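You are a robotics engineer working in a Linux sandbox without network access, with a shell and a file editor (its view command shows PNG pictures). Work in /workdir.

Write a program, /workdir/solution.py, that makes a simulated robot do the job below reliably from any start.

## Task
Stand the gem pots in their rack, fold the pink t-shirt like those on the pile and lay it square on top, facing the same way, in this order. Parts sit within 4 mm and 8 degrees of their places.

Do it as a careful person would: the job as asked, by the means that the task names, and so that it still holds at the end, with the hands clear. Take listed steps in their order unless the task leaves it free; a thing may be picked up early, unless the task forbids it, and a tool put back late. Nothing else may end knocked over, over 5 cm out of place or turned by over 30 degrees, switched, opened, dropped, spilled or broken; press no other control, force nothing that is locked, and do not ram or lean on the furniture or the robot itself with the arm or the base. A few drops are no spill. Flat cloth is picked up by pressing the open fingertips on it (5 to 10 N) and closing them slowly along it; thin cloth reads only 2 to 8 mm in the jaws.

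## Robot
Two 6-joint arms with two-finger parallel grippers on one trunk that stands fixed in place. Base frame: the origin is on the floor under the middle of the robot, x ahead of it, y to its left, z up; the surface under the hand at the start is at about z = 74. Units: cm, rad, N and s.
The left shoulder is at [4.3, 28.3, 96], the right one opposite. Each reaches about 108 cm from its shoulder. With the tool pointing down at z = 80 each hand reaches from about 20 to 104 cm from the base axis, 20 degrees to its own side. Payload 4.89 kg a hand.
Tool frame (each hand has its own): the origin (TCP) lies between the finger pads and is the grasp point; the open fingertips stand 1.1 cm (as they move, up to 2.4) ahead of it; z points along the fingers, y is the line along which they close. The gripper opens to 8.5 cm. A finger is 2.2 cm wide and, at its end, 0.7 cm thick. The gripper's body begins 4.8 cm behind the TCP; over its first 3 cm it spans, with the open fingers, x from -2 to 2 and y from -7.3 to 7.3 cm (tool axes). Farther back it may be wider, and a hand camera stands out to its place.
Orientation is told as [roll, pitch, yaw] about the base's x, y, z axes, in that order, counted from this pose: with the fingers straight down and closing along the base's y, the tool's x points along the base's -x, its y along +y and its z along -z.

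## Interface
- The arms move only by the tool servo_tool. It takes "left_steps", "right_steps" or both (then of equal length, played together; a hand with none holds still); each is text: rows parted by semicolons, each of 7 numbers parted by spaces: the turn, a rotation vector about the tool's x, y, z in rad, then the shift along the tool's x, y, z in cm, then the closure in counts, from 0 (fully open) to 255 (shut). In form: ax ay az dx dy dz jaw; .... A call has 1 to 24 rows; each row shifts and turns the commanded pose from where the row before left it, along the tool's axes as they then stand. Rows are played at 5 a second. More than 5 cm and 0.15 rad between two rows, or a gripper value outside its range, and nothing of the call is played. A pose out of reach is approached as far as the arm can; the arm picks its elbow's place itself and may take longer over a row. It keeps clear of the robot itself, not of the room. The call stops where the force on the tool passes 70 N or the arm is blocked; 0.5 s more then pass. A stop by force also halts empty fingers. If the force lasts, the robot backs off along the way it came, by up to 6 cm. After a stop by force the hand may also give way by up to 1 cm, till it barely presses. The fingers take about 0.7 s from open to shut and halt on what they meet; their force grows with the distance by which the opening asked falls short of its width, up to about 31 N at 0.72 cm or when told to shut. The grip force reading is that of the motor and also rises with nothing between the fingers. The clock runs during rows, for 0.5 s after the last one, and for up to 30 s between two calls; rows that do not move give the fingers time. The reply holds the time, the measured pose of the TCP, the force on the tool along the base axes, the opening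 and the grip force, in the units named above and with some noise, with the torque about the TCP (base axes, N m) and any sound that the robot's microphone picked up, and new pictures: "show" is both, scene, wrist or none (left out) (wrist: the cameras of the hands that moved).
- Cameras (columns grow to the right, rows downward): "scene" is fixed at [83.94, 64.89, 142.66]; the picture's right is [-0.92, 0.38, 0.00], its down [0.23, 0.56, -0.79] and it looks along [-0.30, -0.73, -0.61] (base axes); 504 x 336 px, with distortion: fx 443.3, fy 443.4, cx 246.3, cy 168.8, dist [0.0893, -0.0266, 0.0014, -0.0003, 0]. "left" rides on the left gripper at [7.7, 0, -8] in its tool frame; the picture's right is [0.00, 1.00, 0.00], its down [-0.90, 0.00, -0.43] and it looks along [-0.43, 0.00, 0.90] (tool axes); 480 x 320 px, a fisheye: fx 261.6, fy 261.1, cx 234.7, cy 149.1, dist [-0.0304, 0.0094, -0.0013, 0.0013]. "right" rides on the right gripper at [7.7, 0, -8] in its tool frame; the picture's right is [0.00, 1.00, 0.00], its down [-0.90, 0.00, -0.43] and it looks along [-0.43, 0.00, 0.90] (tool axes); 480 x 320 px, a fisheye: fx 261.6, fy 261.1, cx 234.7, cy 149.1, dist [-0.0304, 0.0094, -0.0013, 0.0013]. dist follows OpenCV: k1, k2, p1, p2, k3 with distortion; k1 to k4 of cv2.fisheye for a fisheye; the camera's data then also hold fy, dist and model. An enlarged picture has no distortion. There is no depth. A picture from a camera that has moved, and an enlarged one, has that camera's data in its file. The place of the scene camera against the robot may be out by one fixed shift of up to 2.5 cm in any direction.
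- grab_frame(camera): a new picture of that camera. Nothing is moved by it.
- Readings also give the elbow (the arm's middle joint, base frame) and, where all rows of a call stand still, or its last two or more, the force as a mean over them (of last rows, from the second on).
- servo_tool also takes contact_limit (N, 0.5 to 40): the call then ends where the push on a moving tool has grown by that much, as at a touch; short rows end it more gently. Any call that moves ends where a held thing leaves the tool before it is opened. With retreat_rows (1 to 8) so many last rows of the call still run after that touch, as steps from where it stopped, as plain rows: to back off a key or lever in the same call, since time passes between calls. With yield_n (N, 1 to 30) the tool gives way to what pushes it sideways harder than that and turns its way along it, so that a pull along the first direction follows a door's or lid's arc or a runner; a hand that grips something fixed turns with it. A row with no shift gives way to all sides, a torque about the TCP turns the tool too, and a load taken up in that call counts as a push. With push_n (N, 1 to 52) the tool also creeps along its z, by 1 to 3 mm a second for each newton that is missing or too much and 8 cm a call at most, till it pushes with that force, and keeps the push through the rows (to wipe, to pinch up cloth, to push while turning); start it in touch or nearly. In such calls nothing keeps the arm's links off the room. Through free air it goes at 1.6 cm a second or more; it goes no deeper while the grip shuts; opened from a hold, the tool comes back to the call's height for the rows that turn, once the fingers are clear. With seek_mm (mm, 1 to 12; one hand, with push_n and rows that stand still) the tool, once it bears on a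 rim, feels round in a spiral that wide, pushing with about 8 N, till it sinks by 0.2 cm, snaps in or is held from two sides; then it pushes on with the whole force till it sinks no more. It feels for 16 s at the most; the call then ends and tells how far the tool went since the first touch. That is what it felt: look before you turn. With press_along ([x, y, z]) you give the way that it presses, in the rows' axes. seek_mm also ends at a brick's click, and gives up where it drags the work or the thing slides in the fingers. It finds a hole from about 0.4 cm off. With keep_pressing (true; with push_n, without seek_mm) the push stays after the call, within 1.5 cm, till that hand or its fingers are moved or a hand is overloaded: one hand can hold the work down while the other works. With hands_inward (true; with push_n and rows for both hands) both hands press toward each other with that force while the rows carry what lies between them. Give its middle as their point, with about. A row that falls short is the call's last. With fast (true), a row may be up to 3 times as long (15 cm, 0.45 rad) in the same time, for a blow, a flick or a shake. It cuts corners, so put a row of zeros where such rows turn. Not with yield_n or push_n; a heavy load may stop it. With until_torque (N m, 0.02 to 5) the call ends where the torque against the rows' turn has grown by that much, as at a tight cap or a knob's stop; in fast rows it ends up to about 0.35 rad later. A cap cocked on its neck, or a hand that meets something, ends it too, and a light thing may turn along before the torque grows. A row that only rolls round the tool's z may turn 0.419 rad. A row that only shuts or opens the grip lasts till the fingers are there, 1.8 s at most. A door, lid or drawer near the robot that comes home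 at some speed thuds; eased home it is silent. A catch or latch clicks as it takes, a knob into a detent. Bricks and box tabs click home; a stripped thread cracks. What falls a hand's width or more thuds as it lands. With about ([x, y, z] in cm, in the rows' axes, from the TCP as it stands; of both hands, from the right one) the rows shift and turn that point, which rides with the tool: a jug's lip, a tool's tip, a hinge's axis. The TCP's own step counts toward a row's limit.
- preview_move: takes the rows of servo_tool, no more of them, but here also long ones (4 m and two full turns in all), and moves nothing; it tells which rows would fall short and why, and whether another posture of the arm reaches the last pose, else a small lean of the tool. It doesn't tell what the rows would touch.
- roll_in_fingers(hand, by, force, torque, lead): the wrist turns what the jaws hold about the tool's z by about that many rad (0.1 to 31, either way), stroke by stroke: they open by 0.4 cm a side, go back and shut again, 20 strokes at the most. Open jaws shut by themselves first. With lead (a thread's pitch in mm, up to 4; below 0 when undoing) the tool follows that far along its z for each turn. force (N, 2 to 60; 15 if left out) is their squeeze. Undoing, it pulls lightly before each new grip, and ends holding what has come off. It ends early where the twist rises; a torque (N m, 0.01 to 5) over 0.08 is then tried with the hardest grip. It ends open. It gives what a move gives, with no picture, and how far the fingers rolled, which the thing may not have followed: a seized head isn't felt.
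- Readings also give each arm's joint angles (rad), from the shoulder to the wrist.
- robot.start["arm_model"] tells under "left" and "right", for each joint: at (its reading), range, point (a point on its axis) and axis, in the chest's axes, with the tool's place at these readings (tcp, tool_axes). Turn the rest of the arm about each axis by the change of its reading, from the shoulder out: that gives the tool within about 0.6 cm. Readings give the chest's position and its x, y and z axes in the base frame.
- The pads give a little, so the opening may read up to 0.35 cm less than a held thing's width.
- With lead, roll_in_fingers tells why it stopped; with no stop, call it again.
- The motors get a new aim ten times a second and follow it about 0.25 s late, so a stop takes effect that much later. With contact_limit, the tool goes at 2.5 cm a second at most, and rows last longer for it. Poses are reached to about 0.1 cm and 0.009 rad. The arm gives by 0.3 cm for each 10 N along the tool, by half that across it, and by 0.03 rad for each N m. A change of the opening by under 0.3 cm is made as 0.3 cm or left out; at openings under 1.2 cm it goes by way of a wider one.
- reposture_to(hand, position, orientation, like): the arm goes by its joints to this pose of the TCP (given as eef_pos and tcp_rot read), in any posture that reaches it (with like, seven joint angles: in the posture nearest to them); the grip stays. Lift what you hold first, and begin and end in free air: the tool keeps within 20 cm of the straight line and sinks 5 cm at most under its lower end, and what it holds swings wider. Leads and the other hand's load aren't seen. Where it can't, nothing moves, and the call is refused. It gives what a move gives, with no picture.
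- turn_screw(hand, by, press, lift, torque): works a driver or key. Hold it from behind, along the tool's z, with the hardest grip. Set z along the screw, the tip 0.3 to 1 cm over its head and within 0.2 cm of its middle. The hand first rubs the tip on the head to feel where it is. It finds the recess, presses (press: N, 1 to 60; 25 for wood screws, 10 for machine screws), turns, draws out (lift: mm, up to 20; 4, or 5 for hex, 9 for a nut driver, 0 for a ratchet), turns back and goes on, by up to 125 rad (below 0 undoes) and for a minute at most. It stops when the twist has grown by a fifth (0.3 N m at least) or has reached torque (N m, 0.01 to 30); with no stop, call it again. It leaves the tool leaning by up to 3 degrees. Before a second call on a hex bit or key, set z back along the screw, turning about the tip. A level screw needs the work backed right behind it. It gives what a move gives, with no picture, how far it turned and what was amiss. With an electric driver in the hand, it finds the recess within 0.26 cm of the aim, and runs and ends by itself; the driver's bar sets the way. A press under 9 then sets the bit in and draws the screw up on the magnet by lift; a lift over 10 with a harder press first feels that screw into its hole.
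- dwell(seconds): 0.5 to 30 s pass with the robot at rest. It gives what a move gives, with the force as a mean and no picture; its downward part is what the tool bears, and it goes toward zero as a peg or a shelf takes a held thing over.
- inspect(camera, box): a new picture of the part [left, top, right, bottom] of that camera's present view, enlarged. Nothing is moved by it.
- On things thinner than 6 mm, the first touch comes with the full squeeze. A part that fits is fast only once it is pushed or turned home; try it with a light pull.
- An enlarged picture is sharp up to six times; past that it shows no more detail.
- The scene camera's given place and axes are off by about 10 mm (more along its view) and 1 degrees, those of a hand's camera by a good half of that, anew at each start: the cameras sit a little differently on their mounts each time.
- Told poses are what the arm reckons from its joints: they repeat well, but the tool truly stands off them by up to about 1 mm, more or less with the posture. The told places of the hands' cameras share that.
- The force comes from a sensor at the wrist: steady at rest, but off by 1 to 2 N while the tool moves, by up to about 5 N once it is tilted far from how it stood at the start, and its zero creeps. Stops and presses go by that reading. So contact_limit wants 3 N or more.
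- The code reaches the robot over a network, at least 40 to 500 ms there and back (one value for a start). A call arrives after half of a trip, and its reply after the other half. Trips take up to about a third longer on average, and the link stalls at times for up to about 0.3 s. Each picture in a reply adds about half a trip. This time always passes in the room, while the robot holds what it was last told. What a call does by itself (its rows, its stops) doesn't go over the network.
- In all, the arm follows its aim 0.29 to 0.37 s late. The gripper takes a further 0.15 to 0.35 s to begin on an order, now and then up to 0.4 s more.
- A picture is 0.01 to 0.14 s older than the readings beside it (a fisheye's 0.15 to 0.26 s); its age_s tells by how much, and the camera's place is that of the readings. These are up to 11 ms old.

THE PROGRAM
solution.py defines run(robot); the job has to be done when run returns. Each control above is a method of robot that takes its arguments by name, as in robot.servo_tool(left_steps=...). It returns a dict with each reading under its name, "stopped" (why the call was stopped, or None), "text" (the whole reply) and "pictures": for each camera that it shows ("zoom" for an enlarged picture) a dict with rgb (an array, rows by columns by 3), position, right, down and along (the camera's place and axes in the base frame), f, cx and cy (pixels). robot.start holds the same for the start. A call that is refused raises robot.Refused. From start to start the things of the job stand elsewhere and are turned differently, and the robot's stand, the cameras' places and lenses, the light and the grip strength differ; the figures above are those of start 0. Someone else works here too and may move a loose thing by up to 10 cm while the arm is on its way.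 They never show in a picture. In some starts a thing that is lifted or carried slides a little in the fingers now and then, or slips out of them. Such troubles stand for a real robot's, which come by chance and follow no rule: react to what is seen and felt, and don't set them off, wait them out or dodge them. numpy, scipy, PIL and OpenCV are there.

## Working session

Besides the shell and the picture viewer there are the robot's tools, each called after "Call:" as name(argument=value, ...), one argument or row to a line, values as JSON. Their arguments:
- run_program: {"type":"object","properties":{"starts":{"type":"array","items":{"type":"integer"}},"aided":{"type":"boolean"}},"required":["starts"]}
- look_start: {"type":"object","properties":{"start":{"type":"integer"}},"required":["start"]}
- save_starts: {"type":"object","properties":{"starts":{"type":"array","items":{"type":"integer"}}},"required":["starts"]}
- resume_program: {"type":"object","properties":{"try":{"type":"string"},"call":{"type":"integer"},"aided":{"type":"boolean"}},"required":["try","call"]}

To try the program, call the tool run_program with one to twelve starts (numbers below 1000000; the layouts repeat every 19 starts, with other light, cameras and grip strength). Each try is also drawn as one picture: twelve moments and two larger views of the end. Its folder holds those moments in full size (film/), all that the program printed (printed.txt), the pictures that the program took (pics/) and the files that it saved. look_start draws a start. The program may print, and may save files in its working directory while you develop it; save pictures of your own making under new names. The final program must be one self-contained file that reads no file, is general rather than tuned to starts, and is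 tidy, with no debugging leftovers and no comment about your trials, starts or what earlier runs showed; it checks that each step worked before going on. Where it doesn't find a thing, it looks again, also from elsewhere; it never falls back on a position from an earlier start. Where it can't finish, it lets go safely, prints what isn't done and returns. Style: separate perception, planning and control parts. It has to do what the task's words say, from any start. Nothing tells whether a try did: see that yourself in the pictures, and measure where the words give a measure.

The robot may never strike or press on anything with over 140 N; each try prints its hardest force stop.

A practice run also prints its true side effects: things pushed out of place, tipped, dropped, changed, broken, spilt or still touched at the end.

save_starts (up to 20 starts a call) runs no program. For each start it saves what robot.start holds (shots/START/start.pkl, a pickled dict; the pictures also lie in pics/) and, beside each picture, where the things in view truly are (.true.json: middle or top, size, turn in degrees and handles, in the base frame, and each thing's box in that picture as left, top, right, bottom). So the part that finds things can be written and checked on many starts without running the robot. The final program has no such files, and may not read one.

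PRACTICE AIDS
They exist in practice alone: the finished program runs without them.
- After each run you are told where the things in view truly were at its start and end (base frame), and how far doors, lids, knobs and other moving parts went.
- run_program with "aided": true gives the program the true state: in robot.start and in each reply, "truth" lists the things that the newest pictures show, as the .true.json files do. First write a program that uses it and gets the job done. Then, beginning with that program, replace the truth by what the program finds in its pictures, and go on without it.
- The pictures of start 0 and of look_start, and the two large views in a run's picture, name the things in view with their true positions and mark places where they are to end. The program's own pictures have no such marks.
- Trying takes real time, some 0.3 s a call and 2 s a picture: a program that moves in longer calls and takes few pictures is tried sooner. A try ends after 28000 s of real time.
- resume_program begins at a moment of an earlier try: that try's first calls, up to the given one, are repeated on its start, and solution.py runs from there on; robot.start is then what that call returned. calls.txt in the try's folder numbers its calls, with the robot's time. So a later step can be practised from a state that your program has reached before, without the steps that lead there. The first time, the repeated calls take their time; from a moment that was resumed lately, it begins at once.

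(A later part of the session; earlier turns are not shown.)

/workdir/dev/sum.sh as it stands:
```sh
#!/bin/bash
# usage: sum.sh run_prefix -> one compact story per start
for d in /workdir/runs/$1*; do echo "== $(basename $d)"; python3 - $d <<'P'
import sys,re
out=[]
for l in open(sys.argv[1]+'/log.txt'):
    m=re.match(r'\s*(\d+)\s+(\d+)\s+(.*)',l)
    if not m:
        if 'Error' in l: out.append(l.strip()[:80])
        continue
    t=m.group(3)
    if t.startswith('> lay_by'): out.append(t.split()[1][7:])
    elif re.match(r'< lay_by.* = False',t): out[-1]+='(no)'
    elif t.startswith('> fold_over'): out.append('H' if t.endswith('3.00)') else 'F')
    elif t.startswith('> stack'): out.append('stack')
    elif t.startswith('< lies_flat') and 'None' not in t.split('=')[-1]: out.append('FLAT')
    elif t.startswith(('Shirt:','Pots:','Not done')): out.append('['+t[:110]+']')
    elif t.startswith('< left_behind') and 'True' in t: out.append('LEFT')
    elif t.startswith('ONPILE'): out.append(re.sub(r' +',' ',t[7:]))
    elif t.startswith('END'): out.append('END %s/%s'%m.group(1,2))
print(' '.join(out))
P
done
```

Call:
run_program(
  starts=[40,41,43,44,46,48,49,52,53,54,55,56],
  aided=true,
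)

```text
start 40: the program ran to its end; ended at 484 s after 215 calls; force stops 0; side effects: none; picture: runs/036_start40/film.png
truly, at the start (base frame, cm): pot rack middle [84.9, -14.4, 74.8], turned 65.0 degrees; gem pot middle [50.1, 0.0, 75.9], turned -82.0 degrees; gem pot middle [64.5, 8.8, 75.9], turned 142.0 degrees; gem pot middle [58.1, 0.8, 75.9], turned -136.0 degrees; pink t-shirt middle [64.8, 27.7, 76.6], its own corners (two of the hem, then the upper outer ends) [[66.4, 26.9, 74.1], [63.7, 33.0, 74.1], [61.8, 36.8, 74.5], [70.6, 19.7, 74.1]], the middle of its top edge [65.9, 39.2, 74.1], 24% lying open; folded green t-shirt middle [51.6, -20.3, 77.1], turned -83.0 degrees; folded white t-shirt middle [52.8, -19.4, 75.0], turned -86.0 degrees; wide petal ring middle [60.8, -41.7, 75.1], turned -90.0 degrees; wide petal ring middle [45.8, -41.7, 75.1], turned -80.0 degrees
truly, at the end (base frame, cm): pot rack middle [84.9, -14.4, 74.8], turned 65.0 degrees; gem pot middle [82.0, -20.7, 76.5], turned -102.0 degrees; gem pot middle [87.8, -8.3, 76.5], turned 87.0 degrees; gem pot middle [85.0, -14.5, 76.5], turned -159.0 degrees; pink t-shirt middle [50.0, -20.5, 79.5], its own corners (two of the hem, then the upper outer ends) [[60.2, -16.1, 79.2], [59.7, -19.5, 78.7], [50.8, -15.9, 79.5], [52.4, -26.1, 79.2]], the middle of its top edge [60.7, -18.8, 78.3], 25% lying open; wide petal ring middle [45.8, -41.7, 75.1], turned -80.0 degrees; wide petal ring middle [45.9, -55.6, 75.1], turned -60.0 degrees; wide petal ring middle [60.8, -41.7, 75.1], turned -90.0 degrees; leaf pair middle [62.8, -53.0, 74.6], turned 0.0 degrees; stamen ring middle [42.8, -66.5, 74.5], turned -90.0 degrees; folded green t-shirt middle [51.6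, -20.3, 77.1], turned -83.0 degrees; folded white t-shirt middle [52.8, -19.4, 75.0], turned -86.0 degrees

start 41: the program ran to its end; ended at 479 s after 219 calls; force stops 0; side effects: none; picture: runs/036_start41/film.png
truly, at the start (base frame, cm): pot rack middle [91.7, -30.8, 74.8], turned 70.0 degrees; gem pot middle [60.7, -20.4, 75.9], turned 85.0 degrees; gem pot middle [72.7, -7.9, 75.9], turned 117.0 degrees; gem pot middle [81.7, -15.2, 75.9], turned 74.0 degrees; pink t-shirt middle [64.0, 16.8, 76.6], its own corners (two of the hem, then the upper outer ends) [[65.6, 15.7, 74.1], [63.7, 22.1, 74.1], [62.4, 26.1, 74.5], [68.7, 8.1, 74.1]], the middle of its top edge [66.7, 27.9, 74.1], 24% lying open; folded green t-shirt middle [57.7, -35.9, 77.1], turned -89.0 degrees; folded white t-shirt middle [58.7, -35.5, 75.0], turned -92.0 degrees; wide petal ring middle [50.8, -56.7, 75.1], turned -80.0 degrees; wide petal ring middle [65.8, -56.7, 75.1], turned -90.0 degrees; leaf pair middle [67.8, -68.0, 74.6], turned 0.0 degrees; wide petal ring middle [50.9, -70.6, 75.1], turned -60.0 degrees
truly, at the end (base frame, cm): pot rack middle [91.7, -30.8, 74.8], turned 70.0 degrees; gem pot middle [89.4, -37.1, 76.5], turned 69.0 degrees; gem pot middle [91.7, -30.7, 76.5], turned 77.0 degrees; gem pot middle [94.0, -24.3, 76.5], turned -12.0 degrees; pink t-shirt middle [57.1, -35.8, 79.3], its own corners (two of the hem, then the upper outer ends) [[66.4, -31.2, 79.0], [66.4, -38.6, 79.7], [58.5, -31.6, 79.6], [60.4, -39.2, 79.3]], the middle of its top edge [67.5, -37.1, 78.6], 27% lying open; wide petal ring middle [50.8, -56.7, 75.1], turned -80.0 degrees; folded green t-shirt middle [57.7, -35.9, 77.1], turned -89.0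 degrees; folded white t-shirt middle [58.7, -35.5, 75.0], turned -92.0 degrees; wide petal ring middle [65.8, -56.7, 75.1], turned -90.0 degrees; wide petal ring middle [50.9, -70.6, 75.1], turned -60.0 degrees

start 43: the program ran to its end; ended at 442 s after 204 calls; force stops 0; side effects: none; picture: runs/036_start43/film.png
truly, at the start (base frame, cm): pot rack middle [86.4, -13.0, 74.8], turned -61.0 degrees; gem pot middle [45.2, 3.2, 75.9], turned 139.0 degrees; gem pot middle [58.0, -4.5, 75.9], turned 166.0 degrees; gem pot middle [67.2, -4.5, 75.9], turned 102.0 degrees; pink t-shirt middle [69.0, 13.6, 76.6], its own corners (two of the hem, then the upper outer ends) [[70.8, 13.1, 74.1], [66.8, 18.5, 74.1], [64.3, 21.8, 74.5], [76.3, 7.0, 74.1]], the middle of its top edge [67.7, 25.0, 74.1], 24% lying open; folded green t-shirt middle [54.5, -26.7, 77.1], turned -94.0 degrees; folded white t-shirt middle [55.5, -26.8, 75.0], turned -97.0 degrees; wide petal ring middle [50.8, -51.7, 75.1], turned -80.0 degrees; wide petal ring middle [65.8, -51.7, 75.1], turned -90.0 degrees
truly, at the end (base frame, cm): pot rack middle [86.4, -13.0, 74.8], turned -61.0 degrees; gem pot middle [89.7, -19.0, 76.5], turned -158.0 degrees; gem pot middle [83.0, -7.1, 76.5], turned -165.0 degrees; gem pot middle [86.4, -13.0, 76.5], turned 130.0 degrees; pink t-shirt middle [53.4, -26.5, 79.5], its own corners (two of the hem, then the upper outer ends) [[64.1, -23.7, 79.3], [63.8, -30.6, 78.9], [54.2, -22.4, 79.5], [51.7, -29.7, 79.3]], the middle of its top edge [64.2, -27.1, 78.9], 26% lying open; wide petal ring middle [50.8, -51.7, 75.1], turned -80.0 degrees; folded green t-shirt middle [54.5, -26.7, 77.1], turned -94.0 degrees; wide petal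 ring middle [50.9, -65.6, 75.1], turned -60.0 degrees; wide petal ring middle [65.8, -51.7, 75.1], turned -90.0 degrees; folded white t-shirt middle [55.5, -26.8, 75.0], turned -97.0 degrees; leaf pair middle [67.8, -63.0, 74.6], turned 0.0 degrees; stamen ring middle [47.8, -76.5, 74.5], turned -90.0 degrees
truly, parts that move: light switch rocker turns from -7 (shut) to 7 (open) degrees: 7 at the start, 7 to 7 on the way, 7 at the end

start 44: the program ran to its end; ended at 445 s after 211 calls; force stops 0; side effects: none; picture: runs/036_start44/film.png
truly, at the start (base frame, cm): pot rack middle [77.4, -12.3, 74.8], turned 31.0 degrees; gem pot middle [33.8, -5.9, 75.9], turned -173.0 degrees; gem pot middle [60.2, 5.0, 75.9], turned -4.0 degrees; gem pot middle [45.3, -3.7, 75.9], turned -49.0 degrees; pink t-shirt middle [46.6, 22.2, 76.6], its own corners (two of the hem, then the upper outer ends) [[48.2, 21.2, 74.1], [45.9, 27.5, 74.1], [44.4, 31.4, 74.5], [51.8, 13.8, 74.1]], the middle of its top edge [48.6, 33.5, 74.1], 24% lying open; wide petal ring middle [50.8, -46.6, 75.1], turned -90.0 degrees; folded green t-shirt middle [41.5, -24.6, 77.1], turned -100.0 degrees; folded white t-shirt middle [42.5, -24.9, 75.0], turned -102.0 degrees; leaf pair middle [52.8, -58.0, 74.6], turned 0.0 degrees
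truly, at the end (base frame, cm): pot rack middle [77.4, -12.3, 74.8], turned 31.0 degrees; gem pot middle [71.6, -15.7, 76.5], turned 112.0 degrees; gem pot middle [83.3, -8.9, 76.5], turned -61.0 degrees; gem pot middle [77.5, -12.3, 76.5], turned -106.0 degrees; pink t-shirt middle [39.7, -24.3, 79.8], its own corners (two of the hem, then the upper outer ends) [[46.4, -23.9, 78.5], [48.7, -25.9, 78.8], [43.1, -17.9, 79.1], [41.7, -30.7, 79.5]], the middle of its top edge [51.0, -25.7, 78.3], 23% lying open; wide petal ring middle [50.8, -46.6, 75.1], turned -90.0 degrees; wide petal ring middle [35.8, -46.7, 75.1], turned -80.0 degrees; leaf pair middle [52.8, -58.0, 74.6], turned 0.0 degrees; wide petal ring middle [35.9, -60.6, 75.1], turned -60.0 degrees; folded green t-shirt middle [41.5, -24.6, 77.1], turned -100.0 degrees; folded white t-shirt middle [42.5, -24.9, 75.0], turned -102.0 degrees; stamen ring middle [32.8, -71.5, 74.5], turned -90.0 degrees

start 46: the program ran to its end; ended at 510 s after 232 calls; force stops 0; side effects: none; picture: runs/036_start46/film.png
truly, at the start (base frame, cm): pot rack middle [84.1, -14.9, 74.8], turned 3.0 degrees; gem pot middle [53.9, 16.4, 75.9], turned -12.0 degrees; gem pot middle [66.2, 10.8, 75.9], turned 171.0 degrees; gem pot middle [51.4, 0.1, 75.9], turned -41.0 degrees; pink t-shirt middle [68.7, 30.6, 76.6], its own corners (two of the hem, then the upper outer ends) [[70.5, 30.0, 74.1], [66.9, 35.7, 74.1], [64.6, 39.2, 74.5], [75.5, 23.5, 74.1]], the middle of its top edge [68.3, 42.1, 74.1], 24% lying open; folded green t-shirt middle [57.2, -23.2, 77.1], turned -83.0 degrees; folded white t-shirt middle [58.3, -22.3, 75.0], turned -86.0 degrees; wide petal ring middle [65.8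, -41.7, 75.1], turned -90.0 degrees; wide petal ring middle [50.8, -41.7, 75.1], turned -80.0 degrees; leaf pair middle [67.8, -53.0, 74.6], turned 0.0 degrees; wide petal ring middle [50.9, -55.6, 75.1], turned -60.0 degrees
truly, at the end (base frame, cm): pot rack middle [84.1, -14.9, 74.8], turned 3.0 degrees; gem pot middle [90.9, -14.5, 76.5], turned -97.0 degrees; gem pot middle [84.1, -14.8, 76.5], turned 86.0 degrees; gem pot middle [77.3, -15.2, 76.5], turned -127.0 degrees; pink t-shirt middle [55.9, -23.5, 79.6], its own corners (two of the hem, then the upper outer ends) [[66.9, -20.2, 79.0], [66.7, -23.4, 78.9], [55.0, -17.8, 80.3], [56.0, -24.3, 78.7]], the middle of its top edge [65.2, -21.7, 78.7], 25% lying open; wide petal ring middle [50.8, -41.7, 75.1], turned -80.0 degrees; wide petal ring middle [50.9, -55.6, 75.1], turned -60.0 degrees; stamen ring middle [47.8, -66.5, 74.5], turned -90.0 degrees; wide petal ring middle [65.8, -41.7, 75.1], turned -90.0 degrees; leaf pair middle [67.8, -53.0, 74.6], turned 0.0 degrees; folded green t-shirt middle [57.2, -23.2, 77.1], turned -83.0 degrees; folded white t-shirt middle [58.3, -22.3, 75.0], turned -86.0 degrees

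start 48: the program ran to its end; ended at 306 s after 163 calls; force stops 0; side effects: none; picture: runs/036_start48/film.png
truly, at the start (base frame, cm): pot rack middle [78.3, -27.4, 74.8], turned -59.0 degrees; gem pot middle [35.9, -16.0, 75.9], turned -19.0 degrees; gem pot middle [44.6, -9.5, 75.9], turned -176.0 degrees; gem pot middle [43.4, 0.6, 75.9], turned 45.0 degrees; pink t-shirt middle [62.5, 17.8, 76.6], its own corners (two of the hem, then the upper outer ends) [[64.4, 17.9, 74.1], [59.0, 21.9, 74.1], [55.6, 24.4, 74.5], [71.4, 13.6, 74.1]], the middle of its top edge [58.0, 28.4, 74.1], 24% lying open; folded green t-shirt middle [47.4, -32.7, 77.1], turned -83.0 degrees; folded white t-shirt middle [48.6, -31.7, 75.0], turned -85.0 degrees; wide petal ring middle [55.8, -51.6, 75.1], turned -90.0 degrees; wide petal ring middle [40.8, -51.6, 75.1], turned -80.0 degrees; leaf pair middle [57.8, -63.0, 74.6], turned 0.0 degrees; wide petal ring middle [40.9, -65.6, 75.1], turned -60.0 degrees
truly, at the end (base frame, cm): pot rack middle [78.3, -27.4, 74.8], turned -59.0 degrees; gem pot middle [81.9, -33.3, 76.5], turned 10.0 degrees; gem pot middle [74.9, -21.5, 76.5], turned -147.0 degrees; gem pot middle [78.5, -27.4, 76.5], turned 73.0 degrees; pink t-shirt middle [60.7, 5.5, 74.8], its own corners (two of the hem, then the upper outer ends) [[82.8, 10.0, 75.7], [81.7, 3.4, 75.1], [50.5, 10.2, 75.5], [51.2, -0.1, 76.8]], the middle of its top edge [40.3, 5.1, 74.2], 52% lying open
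truly, parts that move: light switch rocker turns from -7 (shut) to 7 (open) degrees: 7 at the start, 7 to 7 on the way, 7 at the end

start 49: the program ran to its end; ended at 415 s after 216 calls; force stops 0; side effects: none; picture: runs/036_start49/film.png
truly, at the start (base frame, cm): pot rack middle [75.7, 9.2, 74.8], turned 92.0 degrees; gem pot middle [44.9, 21.6, 75.9], turned 72.0 degrees; gem pot middle [58.0, 6.7, 75.9], turned 44.0 degrees; gem pot middle [49.0, 12.5, 75.9], turned -60.0 degrees; pink t-shirt middle [61.1, 36.1, 76.6], its own corners (two of the hem, then the upper outer ends) [[63.0, 36.1, 74.1], [57.8, 40.2, 74.1], [54.4, 42.8, 74.5], [70.0, 31.6, 74.1]], the middle of its top edge [56.9, 46.8, 74.1], 24% lying open; folded green t-shirt middle [50.6, -13.2, 77.1], turned -90.0 degrees; folded white t-shirt middle [51.6, -12.9, 75.0], turned -92.0 degrees
truly, at the end (base frame, cm): pot rack middle [75.7, 9.2, 74.8], turned 92.0 degrees; gem pot middle [75.5, 16.0, 76.5], turned 72.0 degrees; gem pot middle [75.9, 2.4, 76.5], turned 44.0 degrees; gem pot middle [75.8, 9.2, 76.5], turned -60.0 degrees; pink t-shirt middle [49.4, -13.0, 79.5], its own corners (two of the hem, then the upper outer ends) [[59.6, -6.9, 78.9], [57.7, -17.3, 78.4], [50.4, -6.6, 79.8], [51.3, -17.0, 78.8]], the middle of its top edge [60.6, -13.5, 78.4], 28% lying open; wide petal ring middle [45.9, -50.6, 75.1], turned -60.0 degrees; wide petal ring middle [45.8, -36.6, 75.1], turned -80.0 degrees; stamen ring middle [42.8, -61.5, 74.5], turned -90.0 degrees; leaf pair middle [62.8, -48.0, 74.6], turned 0.0 degrees; wide petal ring middle [60.8, -36.6, 75.1], turned -90.0 degrees; stem planter middle [61.8, -71.5, 84.7], turned -90.0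 degrees

start 52: the program ran to its end; ended at 486 s after 216 calls; force stops 0; side effects: none; picture: runs/036_start52/film.png
truly, at the start (base frame, cm): pot rack middle [81.9, -6.3, 74.8], turned -73.0 degrees; gem pot middle [46.1, -2.2, 75.9], turned 35.0 degrees; gem pot middle [57.8, -13.8, 75.9], turned 168.0 degrees; gem pot middle [96.5, -23.2, 75.9], turned -54.0 degrees; pink t-shirt middle [58.8, 15.4, 76.6], its own corners (two of the hem, then the upper outer ends) [[60.3, 14.2, 74.1], [58.8, 20.7, 74.1], [57.8, 24.8, 74.5], [62.8, 6.4, 74.1]], the middle of its top edge [62.3, 26.3, 74.1], 24% lying open; folded green t-shirt middle [57.7, -32.1, 77.1], turned -83.0 degrees; folded white t-shirt middle [58.8, -31.1, 75.0], turned -85.0 degrees; wide petal ring middle [65.8, -51.6, 75.1], turned -90.0 degrees; wide petal ring middle [50.8, -51.6, 75.1], turned -80.0 degrees; leaf pair middle [67.8, -63.0, 74.6], turned 0.0 degrees
truly, at the end (base frame, cm): pot rack middle [81.9, -6.3, 74.8], turned -73.0 degrees; gem pot middle [80.0, 0.2, 76.5], turned 51.0 degrees; gem pot middle [81.9, -6.4, 76.5], turned -177.0 degrees; gem pot middle [83.8, -12.9, 76.5], turned -37.0 degrees; pink t-shirt middle [56.5, -32.2, 79.4], its own corners (two of the hem, then the upper outer ends) [[66.5, -28.3, 79.1], [68.2, -33.6, 78.7], [56.0, -25.7, 79.7], [58.0, -37.7, 79.0]], the middle of its top edge [66.5, -30.7, 78.7], 26% lying open; wide petal ring middle [50.8, -51.6, 75.1], turned -80.0 degrees; folded green t-shirt middle [57.7, -32.1, 77.1], turned -83.0 degrees; wide petal ring middle [50.9, -65.6, 75.1], turned -60.0 degrees; folded white t-shirt middle [58.8, -31.1, 75.0], turned -85.0 degrees; wide petal ring middle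 [65.8, -51.6, 75.1], turned -90.0 degrees; leaf pair middle [67.8, -63.0, 74.6], turned 0.0 degrees; stamen ring middle [47.8, -76.5, 74.5], turned -90.0 degrees
truly, parts that move: light switch rocker turns from -7 (shut) to 7 (open) degrees: 7 at the start, 7 to 7 on the way, 7 at the end

start 53: the program ran to its end; ended at 439 s after 225 calls; force stops 0; side effects: none; picture: runs/036_start53/film.png
truly, at the start (base frame, cm): pot rack middle [68.4, -31.2, 74.8], turned -5.0 degrees; gem pot middle [69.6, -5.7, 75.9], turned 173.0 degrees; gem pot middle [55.1, 3.6, 75.9], turned 63.0 degrees; gem pot middle [59.5, -6.3, 75.9], turned -14.0 degrees; pink t-shirt middle [43.2, 18.2, 76.6], its own corners (two of the hem, then the upper outer ends) [[45.1, 18.0, 74.1], [40.3, 22.6, 74.1], [37.2, 25.5, 74.5], [51.5, 12.8, 74.1]], the middle of its top edge [40.1, 29.2, 74.1], 24% lying open; wide petal ring middle [50.8, -46.6, 75.1], turned -90.0 degrees; folded green t-shirt middle [41.3, -26.1, 77.1], turned -99.0 degrees; folded white t-shirt middle [42.3, -26.4, 75.0], turned -102.0 degrees
truly, at the end (base frame, cm): pot rack middle [68.4, -31.2, 74.8], turned -5.0 degrees; gem pot middle [68.4, -31.3, 76.5], turned -101.0 degrees; gem pot middle [75.1, -31.8, 76.5], turned -164.0 degrees; gem pot middle [61.5, -30.7, 76.5], turned 73.0 degrees; pink t-shirt middle [40.1, -26.0, 79.4], its own corners (two of the hem, then the upper outer ends) [[50.2, -24.0, 79.0], [49.5, -29.9, 79.0], [41.9, -20.1, 79.5], [40.2, -32.2, 79.0]], the middle of its top edge [50.9, -26.3, 78.6], 26% lying open; wide petal ring middle [50.8, -46.6, 75.1], turned -90.0 degrees; wide petal ring middle [35.8, -46.7, 75.1], turned -80.0 degrees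; leaf pair middle [52.8, -58.0, 74.6], turned 0.0 degrees; wide petal ring middle [35.9, -60.6, 75.1], turned -60.0 degrees; folded green t-shirt middle [41.3, -26.1, 77.1], turned -99.0 degrees; folded white t-shirt middle [42.3, -26.4, 75.0], turned -102.0 degrees; stamen ring middle [32.8, -71.5, 74.5], turned -90.0 degrees

start 54: the program ran to its end; ended at 448 s after 225 calls; force stops 0; side effects: gem tee on the floor; picture: runs/036_start54/film.png
truly, at the start (base frame, cm): pot rack middle [76.1, -20.9, 74.8], turned 107.0 degrees; gem pot middle [49.7, -19.0, 75.9], turned 21.0 degrees; gem pot middle [39.2, -15.2, 75.9], turned 17.0 degrees; gem pot middle [60.4, -26.4, 75.9], turned -168.0 degrees; pink t-shirt middle [54.8, 8.1, 76.6], its own corners (two of the hem, then the upper outer ends) [[56.7, 7.7, 74.1], [52.6, 13.0, 74.1], [49.9, 16.3, 74.5], [62.3, 1.7, 74.1]], the middle of its top edge [53.3, 19.5, 74.1], 24% lying open; folded green t-shirt middle [45.0, -42.5, 77.1], turned -94.0 degrees; folded white t-shirt middle [46.0, -42.6, 75.0], turned -97.0 degrees; wide petal ring middle [55.8, -61.6, 75.1], turned -90.0 degrees; wide petal ring middle [40.9, -61.6, 75.1], turned -80.0 degrees; leaf pair middle [57.8, -73.0, 74.6], turned 0.0 degrees; wide petal ring middle [40.9, -75.6, 75.1], turned -60.0 degrees
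truly, at the end (base frame, cm): pot rack middle [76.1, -20.9, 74.8], turned 107.0 degrees; gem pot middle [76.1, -20.9, 76.5], turned 38.0 degrees; gem pot middle [74.0, -14.4, 76.5], turned 34.0 degrees; gem pot middle [78.0, -27.5, 76.5], turned -151.0 degrees; pink t-shirt middle [33.7, -44.6, 1.3], its own corners (two of the hem, then the upper outer ends) [[27.6, -46.5, 2.3], [19.3, -57.1, 0.8], [38.9, -36.5, 2.8], [27.2, -36.7, 2.3]], the middle of its top edge [29.4, -35.2, 0.2], 36% lying open; folded green t-shirt middle [45.0, -42.5, 77.1], turned -94.0 degrees; folded white t-shirt middle [46.0, -42.6, 75.0], turned -97.0 degrees; wide petal ring middle [40.9, -61.6, 75.1], turned -80.0 degrees; wide petal ring middle [55.8, -61.6, 75.1], turned -90.0 degrees; wide petal ring middle [40.9, -75.6, 75.1], turned -60.0 degrees; leaf pair middle [57.8, -73.0, 74.6], turned 0.0 degrees

start 55: the program ran to its end; ended at 465 s after 215 calls; force stops 0; side effects: none; picture: runs/036_start55/film.png
truly, at the start (base frame, cm): pot rack middle [85.4, -7.0, 74.8], turned -151.0 degrees; gem pot middle [60.0, -11.1, 75.9], turned -47.0 degrees; gem pot middle [51.7, -4.9, 75.9], turned 136.0 degrees; gem pot middle [68.6, -5.1, 75.9], turned -101.0 degrees; pink t-shirt middle [66.8, 25.9, 76.6], its own corners (two of the hem, then the upper outer ends) [[68.1, 24.6, 74.1], [67.2, 31.3, 74.1], [66.5, 35.4, 74.5], [70.1, 16.6, 74.1]], the middle of its top edge [71.1, 36.6, 74.1], 24% lying open; folded green t-shirt middle [55.0, -26.7, 77.1], turned -93.0 degrees; folded white t-shirt middle [56.0, -26.7, 75.0], turned -96.0 degrees; wide petal ring middle [50.8, -46.7, 75.1], turned -80.0 degrees; wide petal ring middle [65.8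, -46.7, 75.1], turned -90.0 degrees
truly, at the end (base frame, cm): pot rack middle [85.4, -7.0, 74.8], turned -151.0 degrees; gem pot middle [91.4, -3.7, 76.5], turned -62.0 degrees; gem pot middle [79.5, -10.3, 76.5], turned 73.0 degrees; gem pot middle [85.4, -6.9, 76.5], turned -164.0 degrees; pink t-shirt middle [53.3, -27.1, 79.4], its own corners (two of the hem, then the upper outer ends) [[64.9, -24.3, 80.0], [63.5, -29.9, 80.6], [51.8, -23.4, 79.8], [55.4, -29.2, 79.7]], the middle of its top edge [62.8, -27.7, 80.1], 27% lying open; wide petal ring middle [50.8, -46.7, 75.1], turned -80.0 degrees; wide petal ring middle [50.9, -60.6, 75.1], turned -60.0 degrees; folded green t-shirt middle [55.0, -26.7, 77.1], turned -93.0 degrees; wide petal ring middle [65.8, -46.7, 75.1], turned -90.0 degrees; folded white t-shirt middle [56.0, -26.7, 75.0], turned -96.0 degrees; stamen ring middle [47.8, -71.5, 74.5], turned -90.0 degrees; leaf pair middle [67.8, -58.0, 74.6], turned 0.0 degrees
truly, parts that move: light switch rocker turns from -7 (shut) to 7 (open) degrees: 7 at the start, 7 to 7 on the way, 7 at the end

start 56: the program ran to its end; ended at 428 s after 225 calls; force stops 0; side effects: none; picture: runs/036_start56/film.png
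truly, at the start (base frame, cm): pot rack middle [87.7, -21.3, 74.8], turned -77.0 degrees; gem pot middle [49.4, -11.2, 75.9], turned -48.0 degrees; gem pot middle [70.5, -1.8, 75.9], turned 139.0 degrees; gem pot middle [58.6, 5.9, 75.9], turned -77.0 degrees; pink t-shirt middle [65.1, 20.6, 76.6], its own corners (two of the hem, then the upper outer ends) [[67.0, 20.1, 74.1], [63.2, 25.6, 74.1], [60.7, 29.0, 74.5], [72.3, 13.8, 74.1]], the middle of its top edge [64.3, 32.1, 74.1], 24% lying open; folded green t-shirt middle [56.0, -26.9, 77.1], turned -94.0 degrees; folded white t-shirt middle [57.0, -27.0, 75.0], turned -97.0 degrees; wide petal ring middle [60.8, -46.7, 75.1], turned -90.0 degrees; wide petal ring middle [45.8, -46.7, 75.1], turned -80.0 degrees
truly, at the end (base frame, cm): pot rack middle [87.7, -21.3, 74.8], turned -77.0 degrees; gem pot middle [86.1, -14.7, 76.5], turned -93.0 degrees; gem pot middle [87.6, -21.3, 76.5], turned 151.0 degrees; gem pot middle [89.1, -28.0, 76.5], turned -66.0 degrees; pink t-shirt middle [55.2, -26.8, 79.5], its own corners (two of the hem, then the upper outer ends) [[67.4, -21.7, 79.4], [64.3, -32.3, 79.1], [56.0, -21.2, 79.6], [55.7, -35.8, 80.0]], the middle of its top edge [65.1, -27.7, 78.6], 26% lying open; wide petal ring middle [45.8, -46.7, 75.1], turned -80.0 degrees; wide petal ring middle [45.9, -60.6, 75.1], turned -60.0 degrees; wide petal ring middle [60.8, -46.7, 75.1], turned -90.0 degrees; folded green t-shirt middle [56.0, -26.9, 77.1], turned -94.0 degrees; leaf pair middle [62.8, -58.0, 74.6], turned 0.0 degrees; folded white t-shirt middle [57.0, -27.0, 75.0], turned -97.0 degrees; stamen ring middle [42.8, -71.5, 74.5], turned -90.0 degrees
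truly, parts that move: light switch rocker turns from -7 (shut) to 7 (open) degrees: 7 at the start, 7 to 7 on the way, 7 at the end
```

```bash
cd /workdir; dev/sum.sh 036 2>&1 | cut -c1-260 | head -300
```

```text
== 036_start40
[Pots: no pot is between the fingers] ends hem FLAT F F H [Shirt: a move was stopped: stopped in row 4 (right hand): the held thing left the tool; the commanded pose is ] H stack off [-0.31 -0.04] ang 2.5 size [21.92 18.1 ] fill 0.92 END 483/2689
== 036_start41
[Pots: no pot is between the fingers] ends hem FLAT F F H stack off [0.81 0.06] ang -2.2 size [21.45 19.91] fill 0.93 off [0.37 0.19] ang -1.5 size [21.55 20.01] fill 0.92 END 478/2611
== 036_start43
ends hem FLAT F F H stack off [-2.02 -0.17] ang -0.5 size [21.88 18.78] fill 0.94 off [-0.04 0.07] ang 0.8 size [21.67 18.9 ] fill 0.94 END 441/2526
== 036_start44
ends hem FLAT F F H stack off [-1.49 -1.18] ang 6.7 size [22.48 16.85] fill 0.89 off [-0.56 -0.57] ang 6.4 size [22.65 16.91] fill 0.90 off [-0.34 -0.21] ang 3.4 size [22.54 16.66] fill 0.90 END 444/2554
== 036_start46
[Pots: a move was stopped: stopped in row 3 (right hand): the force on the tool changed by as much as was asked] ends hem FLAT F F H stack off [-1.15 -0.05] ang 0.3 size [21.72 17.01] fill 0.95 off [-0.17 -0. ] ang -0.0 size [21.31 17.22] fill 0.95 END 509/268
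== 036_start48
ends hem FLAT F F [Shirt: a hand could not get to its place] [Shirt: a hand could not get to its place] [Shirt: a hand could not get to its place] [Not done: folding the shirt onto the pile (the shirt does not lie folded on the pile).] END 305/1519
== 036_start49
[Pots: no pot is between the fingers] ends hem FLAT F F H stack off [-1.17 0.17] ang -3.0 size [22.11 19.03] fill 0.92 off [ 0. -0.1] ang -1.3 size [22.01 19. ] fill 0.92 END 415/2260
== 036_start52
[Pots: no pot is between the fingers] ends hem FLAT F F H stack off [-1.03 -0.43] ang 2.2 size [21.55 18.13] fill 0.96 off [ 0.02 -0.12] ang 0.4 size [21.56 18.12] fill 0.95 END 485/2600
== 036_start53
[Pots: a move was stopped: stopped in row 4 (right hand): the held thing left the tool; the commanded pose is n] [Pots: a move was stopped: stopped in row 10 (right hand): the held thing left the tool; the commanded pose is ] ends hem FLAT F F H stack off [1.4
== 036_start54
ends hem FLAT F F H stack [Shirt: the shirt is not on the pile] [Shirt: the shirt is not to be seen] [Shirt: the shirt is not to be seen] [Not done: folding the shirt onto the pile (the shirt does not lie folded on the pile).] END 448/2393
== 036_start55
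[Pots: no pot is between the fingers] ends hem FLAT F F H stack off [-0.43 -0.54] ang 2.6 size [23.12 19.33] fill 0.87 off [-0.34 -0.32] ang 2.2 size [22.79 19.43] fill 0.88 END 465/2599
== 036_start56
ends hem FLAT F F H stack off [0.68 0.18] ang -2.1 size [21.13 18.93] fill 0.89 off [0.59 0.18] ang -1.3 size [21.03 18.91] fill 0.90 END 428/2647
```

```bash
cd /workdir; wc -l src/*.py; cat src/g_shirt.py
```

```text
  124 src/a_head.py
  299 src/b_see.py
  133 src/c_cloth.py
  347 src/d_plan.py
  186 src/e_control.py
  263 src/f_pots.py
  397 src/g_shirt.py
  145 src/z_dev.py
 1894 total


HEM_MISFIT = 0.65               # of a hem that lies straight
HEM_END = 7.3                   # from the collar to where the halving fold lets go


class ShirtJob:
    """Spreads the shirt face down, folds its sides in and lays it, halved, on the pile."""

    def __init__(self, place):
        self.place, self.arms, self.eyes = place, place.arms, place.eyes
        self.middle = np.array([place.room.near + 24.0, place.room.left - 32.0])
        self.tried, self.released, self.on_pile = [], [], False

    @property
    def room(self):
        return self.place.room

    def run(self):
        for _ in range(3):
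            try:
                self.clear_pile()
                self.stack(*self.halve(*self.fold_sides(*self.spread())))
                self.square_up()
                return
            except Trouble as trouble:
                print("Shirt:", trouble)
                self.place.let_go()
        raise Trouble("the shirt does not lie folded on the pile")

    # Looking.

    def measure_pile(self):
        pile, top = self.room.pile, self.room.z + PILE_HEIGHT
        for radius, height in ((17.0, 38.0), (28.0, 50.0)):
            view = self.eyes.look("right", at_height(pile.frame.origin, top), radius, height, lean=-0.25)
            seen = find_pile(view, pile.frame.origin, radius + 4.0, top)
            if seen is not None:
                self.place.room = self.room._replace(pile=seen)
                return

    def see(self, thickness=0.6):
        """The whole shirt from above; follows it, and searches the table if it is gone."""
        z, cloth = self.room.z + thickness, None
        for radius, height in ((33.0, 50.0), (40.0, 56.0), (40.0, 56.0)):
            view = self.eyes.look("left", at_height(self.middle - (3.0, 0.0), z), radius, height)
            cloth = find_cloth(view, self.middle, radius + 12.0, z) or self.search()
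            self.middle = (cloth.outline.min(axis=0) + cloth.outline.max(axis=0)) / 2
            if cloth.whole:
                break
        return cloth

    def see_on_pile(self):
        origin, z = self.room.pile.frame.origin, self.room.z + PILE_HEIGHT + 1.5
        for radius, height in ((19.0, 42.0), (30.0, 52.0)):
            cloth = find_cloth(self.eyes.look("right", at_height(origin, z), radius, height, lean=-0.25),
                               origin, radius + 5.0, z)
            if cloth is not None and cloth.whole:
                break
        return cloth

    def search(self):
        for views in self.place.overviews():
            seen = [find_cloth(view, middle, 55.0, self.room.z) for _, middle, view in views]
            if any(seen):
                return max(filter(None, seen), key=lambda cloth: cloth.area)._replace(whole=False)
        raise Trouble("the shirt is not to be seen")

    # Handling cloth.

    def choose(self, sharings, sequel, level=0.0):
        """The best way to pinch from which the arms can also make the moves that follow, or None."""
        z = self.room.z + level
        for pinches in ways_to_pinch(sharings, z):
            if self.arms.can([pinch_poses(pinches, z + height, 4.0) for height in (SAFE_HEIGHT, 0.0)]
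                             + sequel(pinches)):
                return pinches
        return None

    def pinch(self, pinches, opening=4.0, level=0.0):
        """Press the open fingertips on the cloth and close them along it."""
        if pinches is None:
            raise Trouble("a part of the shirt is out of reach")
        self.arms.move([pinch_poses(pinches, self.room.z + level + SAFE_HEIGHT, opening)])
        self.arms.press(pinch_poses(pinches, self.room.z + level, opening), 6.5)
        self.arms.shut(pinches)
        self.check_hold(pinches)

    def carry(self, hold, stations, rest=1):
        self.arms.move(carrying(hold, stations), rest=rest)
        self.check_hold(hold.offsets)

    def check_hold(self, hands):
        if any(self.arms.opening(hand) < 0.12 for hand in hands):
            raise Trouble("there is no cloth between the fingers")

    def release(self, hands, direction, opening=2.5, wipe=3.0, lift=0.4):
        """Open the jaws, brush the pinched edge flat, and lift the hands."""
        arms, stroke = self.arms, at_height(direction * wipe, lift)
        arms.move([arms.offset(hands, opening=opening)], rest=1)
        arms.move([{hand: reaching(hand, arms.tip(hand) + stroke, *arms.aims[hand][1:]) for hand in hands}], pace=1.5)
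        arms.rise(arms.tip(next(iter(hands)))[2] + SAFE_HEIGHT)

    def attempt(self, action, *arguments):
        """Do an action whose outcome the next look will tell."""
        try:
            action(*arguments)
        except Trouble as trouble:
            print("Shirt:", trouble)
            self.place.let_go()

    def tauten(self, hold, frame, widest):
        """Move the hands apart till the cloth between them pulls."""
        def pull():
            return (self.arms.force("right") - self.arms.force("left"))[:2] @ frame.axes[1] / 2

        top = self.room.z + CARRY_HEIGHT
        self.arms.move([hold.poses(frame, top)], rest=3)
        slack = pull()
        while pull() - slack < 1.8 and hold.width < widest:
            hold = hold.widened(1.5)
            self.arms.move([hold.poses(frame, top)], rest=2)
        return hold.widened(-0.5)

    # Spreading.

    def spread(self):
        """Lay the shirt out again and again till it lies flat and face down."""
        lays = []
        for _ in range(14):
            cloth = self.see()
            guess, misfit = find_hem(cloth)
            flat = lies_flat(cloth, guess) if misfit < 2 * HEM_MISFIT else None
            face_up = is_face_up(cloth)
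            if flat and not face_up and self.handy(flat):
                return cloth, flat
            released, self.released = self.released, []
            try:
                if ((flat or misfit < HEM_MISFIT) and lays[-3:] != ["hem"] * 3
                        and self.lay_by_hem(cloth, flat or guess, face_up)):
                    lays.append("hem")
                elif released and lays[-2:] != ["corners"] * 2 and self.lay_by_corners(cloth, released):
                    lays.append("corners")
                else:
                    lays.append("ends")
                    self.lay_by_ends(cloth)
            except Trouble as trouble:
                print("Shirt:", trouble)
                self.place.let_go()
        raise Trouble("the shirt would not lie flat")

    def handy(self, frame):
        """Whether a flat shirt can be folded where it lies."""
        body = frame.out(along_outline(rectangle(0.0, SHIRT_LENGTH, HALF_BODY), 2.0))
        return (abs(wrap(frame.angle)) < 0.7 and free_space(self.room, body).min() > 0.5
                and distance_from_base("left", body).max() < EASY_REACH + 5.0
                and distance_from_base("right", frame.out((4.0, -7.0))) < EASY_REACH
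                and distance_from_base("right", frame.out((SHIRT_LENGTH, -7.0))) < EASY_REACH + 10.0)

    def draw_out(self, spot, level=0.0):
        """Lift the shirt at a spot with the left hand and draw it over the table; gives its run."""
        z, run = self.room.z, place_for_dragging(self.room)
        hold = Hold({"left": 0.0}, {"left": -np.pi / 2}, {"left": 0.0})

        def dragging(pinches):
            start = Frame(*pinches["left"].xy, pinches["left"].yaw + np.pi / 2)
            return lifting(start, run, z, level), laying(run, 44.0, z, 3.0)

        self.arms.move(self.arms.make_way("left"))
        pinches = self.choose([{"left": spot}], lambda way: carrying(hold, sum(dragging(way), [])), level)
        self.pinch(pinches, level=level)
        self.middle = run.out((22.0, 0.0))
        for stations in dragging(pinches):
            self.carry(hold, stations, rest=5)
        return run

    def lay_by_ends(self, cloth):
        """Draw the shirt out by one tip, take its far end too, and lay it down between them."""
        tip = first_tip(find_tips(cloth), cloth.middle, self.tried, place_for_dragging(self.room).origin)
        self.tried = [tip.xy]
        z, run = self.room.z, self.draw_out(bite(tip, 2.2))
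        first = {"left": Pinch(run.out((44.0, 0.0)), run.angle - np.pi / 2, 0.0)}
        view = self.eyes.look("right", at_height(run.out((6.0, 0.0)), z + 0.6), 22.0, 38.0, alone=False)
        trail = find_cloth(view, run.out((10.0, 0.0)), 30.0, z + 0.6)
        if trail is None:
            raise Trouble("the shirt did not follow the hand")
        tip = tip_at(trail, trail.outline[length(trail.outline - first["left"].xy).argmax()])
        goal = place_for_opening(self.room)
        second = self.choose([{"right": bite(tip, 1.3)}], lambda way: self.spreading({**first, **way}, goal, 36.0))
        self.pinch(second, opening=3.4)
        self.lay({**first, **second}, goal, 36.0, 3.0, 50.0)

    def lay_by_corners(self, cloth, released):
        """Lay the shirt down by two neighbouring corners, if the last lay has shown such."""
        tips, goal = neighbouring_tips(find_tips(cloth), released), place_for_opening(self.room)
        pinches = tips and self.choose(either_way([bite(tip, 1.6) for tip in tips]),
                                       lambda way: self.spreading(way, goal, 36.0))
        if pinches:
            self.pinch(pinches)
            self.lay(pinches, goal, 36.0, 3.0, 50.0)
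        return bool(pinches)

    def lay_by_hem(self, cloth, frame, face_up):
        """Lift the shirt by the corners of its hem, if the hands can, and lay it down again."""
        spots = []
        # It lands face down if the left hand has the side that is on the left when it lies so.
        for side in (-1.0, 1.0) if face_up else (1.0, -1.0):
            aim = frame.out((SHIRT_LENGTH + 2.0, side * (HALF_BODY + 2.0)))
            corner = cloth.outline[length(cloth.outline - aim).argmin()]
            spots.append((corner - frame.axes.T @ (1.2, side * 1.8), frame.axes[0]))
        for sharing, place in zip(either_way(spots), (place_for_folding, place_for_turning)):
            goal = shifted(place(self.room), -2.0)
            pinches = self.choose([sharing], lambda way: self.spreading(way, goal, SHIRT_LENGTH))
            if pinches:
                self.pinch(pinches)
                self.lay(pinches, goal, SHIRT_LENGTH, 1.0, 2 * HALF_BODY)
                return True
        return False

    def spreading(self, pinches, goal, run):
        """The poses of a lay, to try it out beforehand."""
        hold, start = hold_of(pinches)
        return carrying(hold, lifting(start, shifted(goal, 10.0), self.room.z) + laying(goal, run, self.room.z, 1.0))

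    def lay(self, pinches, goal, run, end_height, widest):
        """Lift the shirt, stretch it between the hands and lay it down along a frame."""
        hold, start = hold_of(pinches)
        z, above, hold = self.room.z, shifted(goal, 10.0), hold.widened(-2.0)
        self.carry(hold, lifting(start, above, z))
        hold = self.tauten(hold, above, widest)
        stations = laying(goal, run, z, end_height)
        self.carry(hold, [(above, z + CARRY_HEIGHT, 0.0), stations[0]], rest=5)
        self.middle = goal.out((run / 2, 0.0))
        self.carry(hold, stations)
        self.tried = self.released = [self.arms.tip(hand)[:2] for hand in HANDS]
        self.release(HANDS, goal.axes[0])

    # Folding.

    def fold_sides(self, cloth, frame):
        """Fold both sides in over the back, till nothing stands out past the creases."""
        # Each fold draws the shirt a little toward its own side.
        for side, slack in ((-1.0, 0.45), (1.0, -0.35)):
            crease = self.room.pile.half[1] + slack
            for attempt in range(5):
                spots = self.standing_out(cloth, frame, side, self.room.pile.half[1] + 2.0)
                if not spots:
                    break
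                if attempt == 4:
                    raise Trouble("a side of the shirt will not stay folded")
                self.attempt(self.fold_over, Frame(*frame.out((0.0, side * crease)), frame.angle - side * np.pi / 2),
                             [frame.out(spot * (1.0, side)) for spot in spots], 3.0, 3.6)
                cloth = self.see()
        return cloth, frame

    @staticmethod
    def standing_out(cloth, frame, side, limit):
        """Where to take the sleeve and the hem of a side, as far as they are not folded in."""
        edge = flank(cloth, frame, side, 3.0, SHIRT_LENGTH + 2.0)
        out = edge[edge[:, 1] > limit]
        stations = []
        if np.any(out[:, 0] < 21.0):
            sleeve = out[out[:, 0] < 21.0]
            stations.append(min(sleeve[sleeve[:, 1].argmax(), 0] + 0.3, sleeve[-1, 0]))
        if np.any(out[:, 0] > 27.0):
            stations.append(out[-1, 0] - 1.8)
        if len(out) and not stations:
            stations.append(out[:, 0].mean())
        return [np.array([u, np.interp(u, *edge.T) - FOLD_BITE]) for u in stations]

    def fold_over(self, crease, points, opening, rise):
        """Carry points over a crease: together if both hands reach, else the first of them."""
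        def arc(way):
            return folding_arc(way, crease, self.room.z, rise)

        spots = [(point, crease.axes[0]) for point in points]
        pinches = self.choose(either_way(spots), arc) if len(spots) == 2 else None
        if pinches is None:
            hand = self.place.nearer_hand(points[0])
            self.arms.move(self.arms.make_way(hand))
            pinches = self.choose([{hand: spots[0]}], arc)
        self.pinch(pinches, opening)
        self.arms.move(arc(pinches))
        self.release(pinches, crease.axes[0])

    def halve(self, cloth, frame):
        """Fold the strip's hem up to just short of its shoulders."""
        for _ in range(3):
            strip = fit_packet(cloth.outline, frame.angle)
            if strip.half[0] < SHIRT_LENGTH / 2 - 2.0 or strip.half[1] > self.room.pile.half[1] + 3.0:
                break
            crease = shifted(strip.frame, (HEM_END - 1.5 - FOLD_ALLOWANCE) / 2)
            self.attempt(self.fold_over, crease._replace(angle=crease.angle + np.pi),
                         end_points(cloth.outline, strip, 1.0) - 1.5 * strip.frame.axes[0], 3.2, 3.0)
            cloth = self.see(1.5)
            packet = fit_packet(cloth.outline, strip.frame.angle)
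            if np.all(np.abs(packet.half - self.room.pile.half - (0.8, 0.4)) < 1.5):
                return cloth, packet
        raise Trouble("the shirt did not fold in half")

    # Stacking.

    def stack(self, cloth, packet):
        """Lift the packet by its collar end and lay it, face up, on the pile."""
        self.measure_pile()
        for depth in (1.8, 2.4, 3.0, 2.1):
            shoulders = end_points(cloth.outline, packet, -1.0)
            hold, lift, lay = self.scoop(packet, packet.frame.into(shoulders)[:, 0].max() + depth)
            self.arms.move(carrying(hold, lift[:2]), rest=1)
            if not any(self.left_behind(hand, packet.frame, point) for hand, point in zip(HANDS, shoulders)):
                break
            self.arms.move(carrying(hold, lift[1::-1]))
            self.release(HANDS, -packet.frame.axes[0], 3.0, 1.5, 1.2)
            cloth = self.see(1.5)
            packet = fit_packet(cloth.outline, packet.frame.angle)
        else:
            raise Trouble("the fingers do not get hold of the whole packet")
        self.on_pile = True
        self.carry(hold, lift[1:], rest=6)
        self.carry(hold, lay)
        self.release(HANDS, self.room.pile.frame.axes[0], 4.0, 7.0, 0.0)

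    def scoop(self, packet, station):
        """Pinch shoulders and hem together at a station along the packet; gives the hold and its way."""
        def stacking(way):
            hold, start = hold_of(way)
            return (scooping(hold, start, z, 6.4), hold,
                    *onto_pile(start, packet.half[0] - station - 2.2, self.room.pile, z))

        def sequel(way):
            closing, hold, lift, lay = stacking(way)
            return closing[-1:] + carrying(hold, lift + lay)

        z, apart = self.room.z, max(packet.half[1] - 2.4, 6.4)
        sharing = {hand: (packet.frame.out((station, SIDE[hand] * apart)), packet.frame.axes[0]) for hand in HANDS}
        pinches = self.choose([sharing], sequel)
        if pinches is None:
            raise Trouble("the folded shirt cannot be brought to the pile")
        closing, *carriage = stacking(pinches)
        self.arms.move([pinch_poses(pinches, z + SAFE_HEIGHT, 6.4)])
        self.arms.sweep(closing, 6.5)
        return carriage

    def left_behind(self, hand, frame, shoulder):
        """Whether a lifted hand has missed its shoulder, which then still lies on the table."""
        z, spot = self.room.z + 0.4, shoulder - 1.8 * SIDE[hand] * frame.axes[1]
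        plan = self.eyes.view(hand, at_height(spot, z), 8.0).plan(spot, 1.0, z, 10)
        return self.arms.opening(hand) < 0.12 or plan.pink().mean() > 0.25

    def square_up(self):
        """Stroke the packet into line with the pile, which also smooths it, and check it."""
        pile = self.room.pile
        for stroke in range(5):
            cloth = self.see_on_pile()
            if cloth is None:
                raise Trouble("the shirt is not on the pile")
            packet = fit_packet(cloth.outline, pile.frame.angle)
            near_enough = misplacement(packet, pile) < 1.0 + 0.25 * stroke
            if near_enough or stroke == 4 or np.abs(packet.half - pile.half).max() > 2.5:
                break
            self.slide(*stroke_between(packet, pile, smoothing=stroke == 0))
        flaw = flaw_of(cloth, packet, pile)
        if flaw:
            raise Trouble("the shirt on the pile " + flaw)

    def slide(self, start, goal):
        """Press shut fingertips lightly on the packet and carry them from one frame to another."""
        arms, top = self.arms, self.room.z + PILE_HEIGHT + 1.0
        arms.move([STROKING.poses(start, top + SAFE_HEIGHT)])
        arms.sweep([STROKING.poses(start, top), STROKING.poses(goal, top)], 3.6, pace=0.8)
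        arms.rise(top + SAFE_HEIGHT)

    def clear_pile(self):
        """Take the shirt off the pile again if an earlier attempt has left it there."""
        cloth = self.see_on_pile() if self.on_pile else None
        if cloth is not None:
            points = cloth.plan.grid[morph(cloth.mask, cv2.MORPH_ERODE, 2.0 * cloth.plan.scale)]
            depths = -box_distance(*self.room.pile, points)
            if len(points) and depths.max() > 2.5:
                run = self.draw_out((points[depths.argmax()], self.room.pile.frame.axes[0]), PILE_HEIGHT + 0.4)
                self.release(["left"], run.axes[0], 4.0)
        self.on_pile = False


def run(robot):
    place = Workplace(robot)
    undone = ["standing the pots in the rack", "folding the shirt onto the pile"]
    try:
        pots = PotJob(place, place.calibrate(place.survey()))
        pots.run()
        undone.pop(0)
        ShirtJob(place).run()
        undone = ["seeing that the pots still stand in the rack"]
        pots.run()
    except (Trouble, robot.Refused) as trouble:
        print("Not done: %s (%s)." % (" and ".join(undone), trouble))
    place.withdraw()
```

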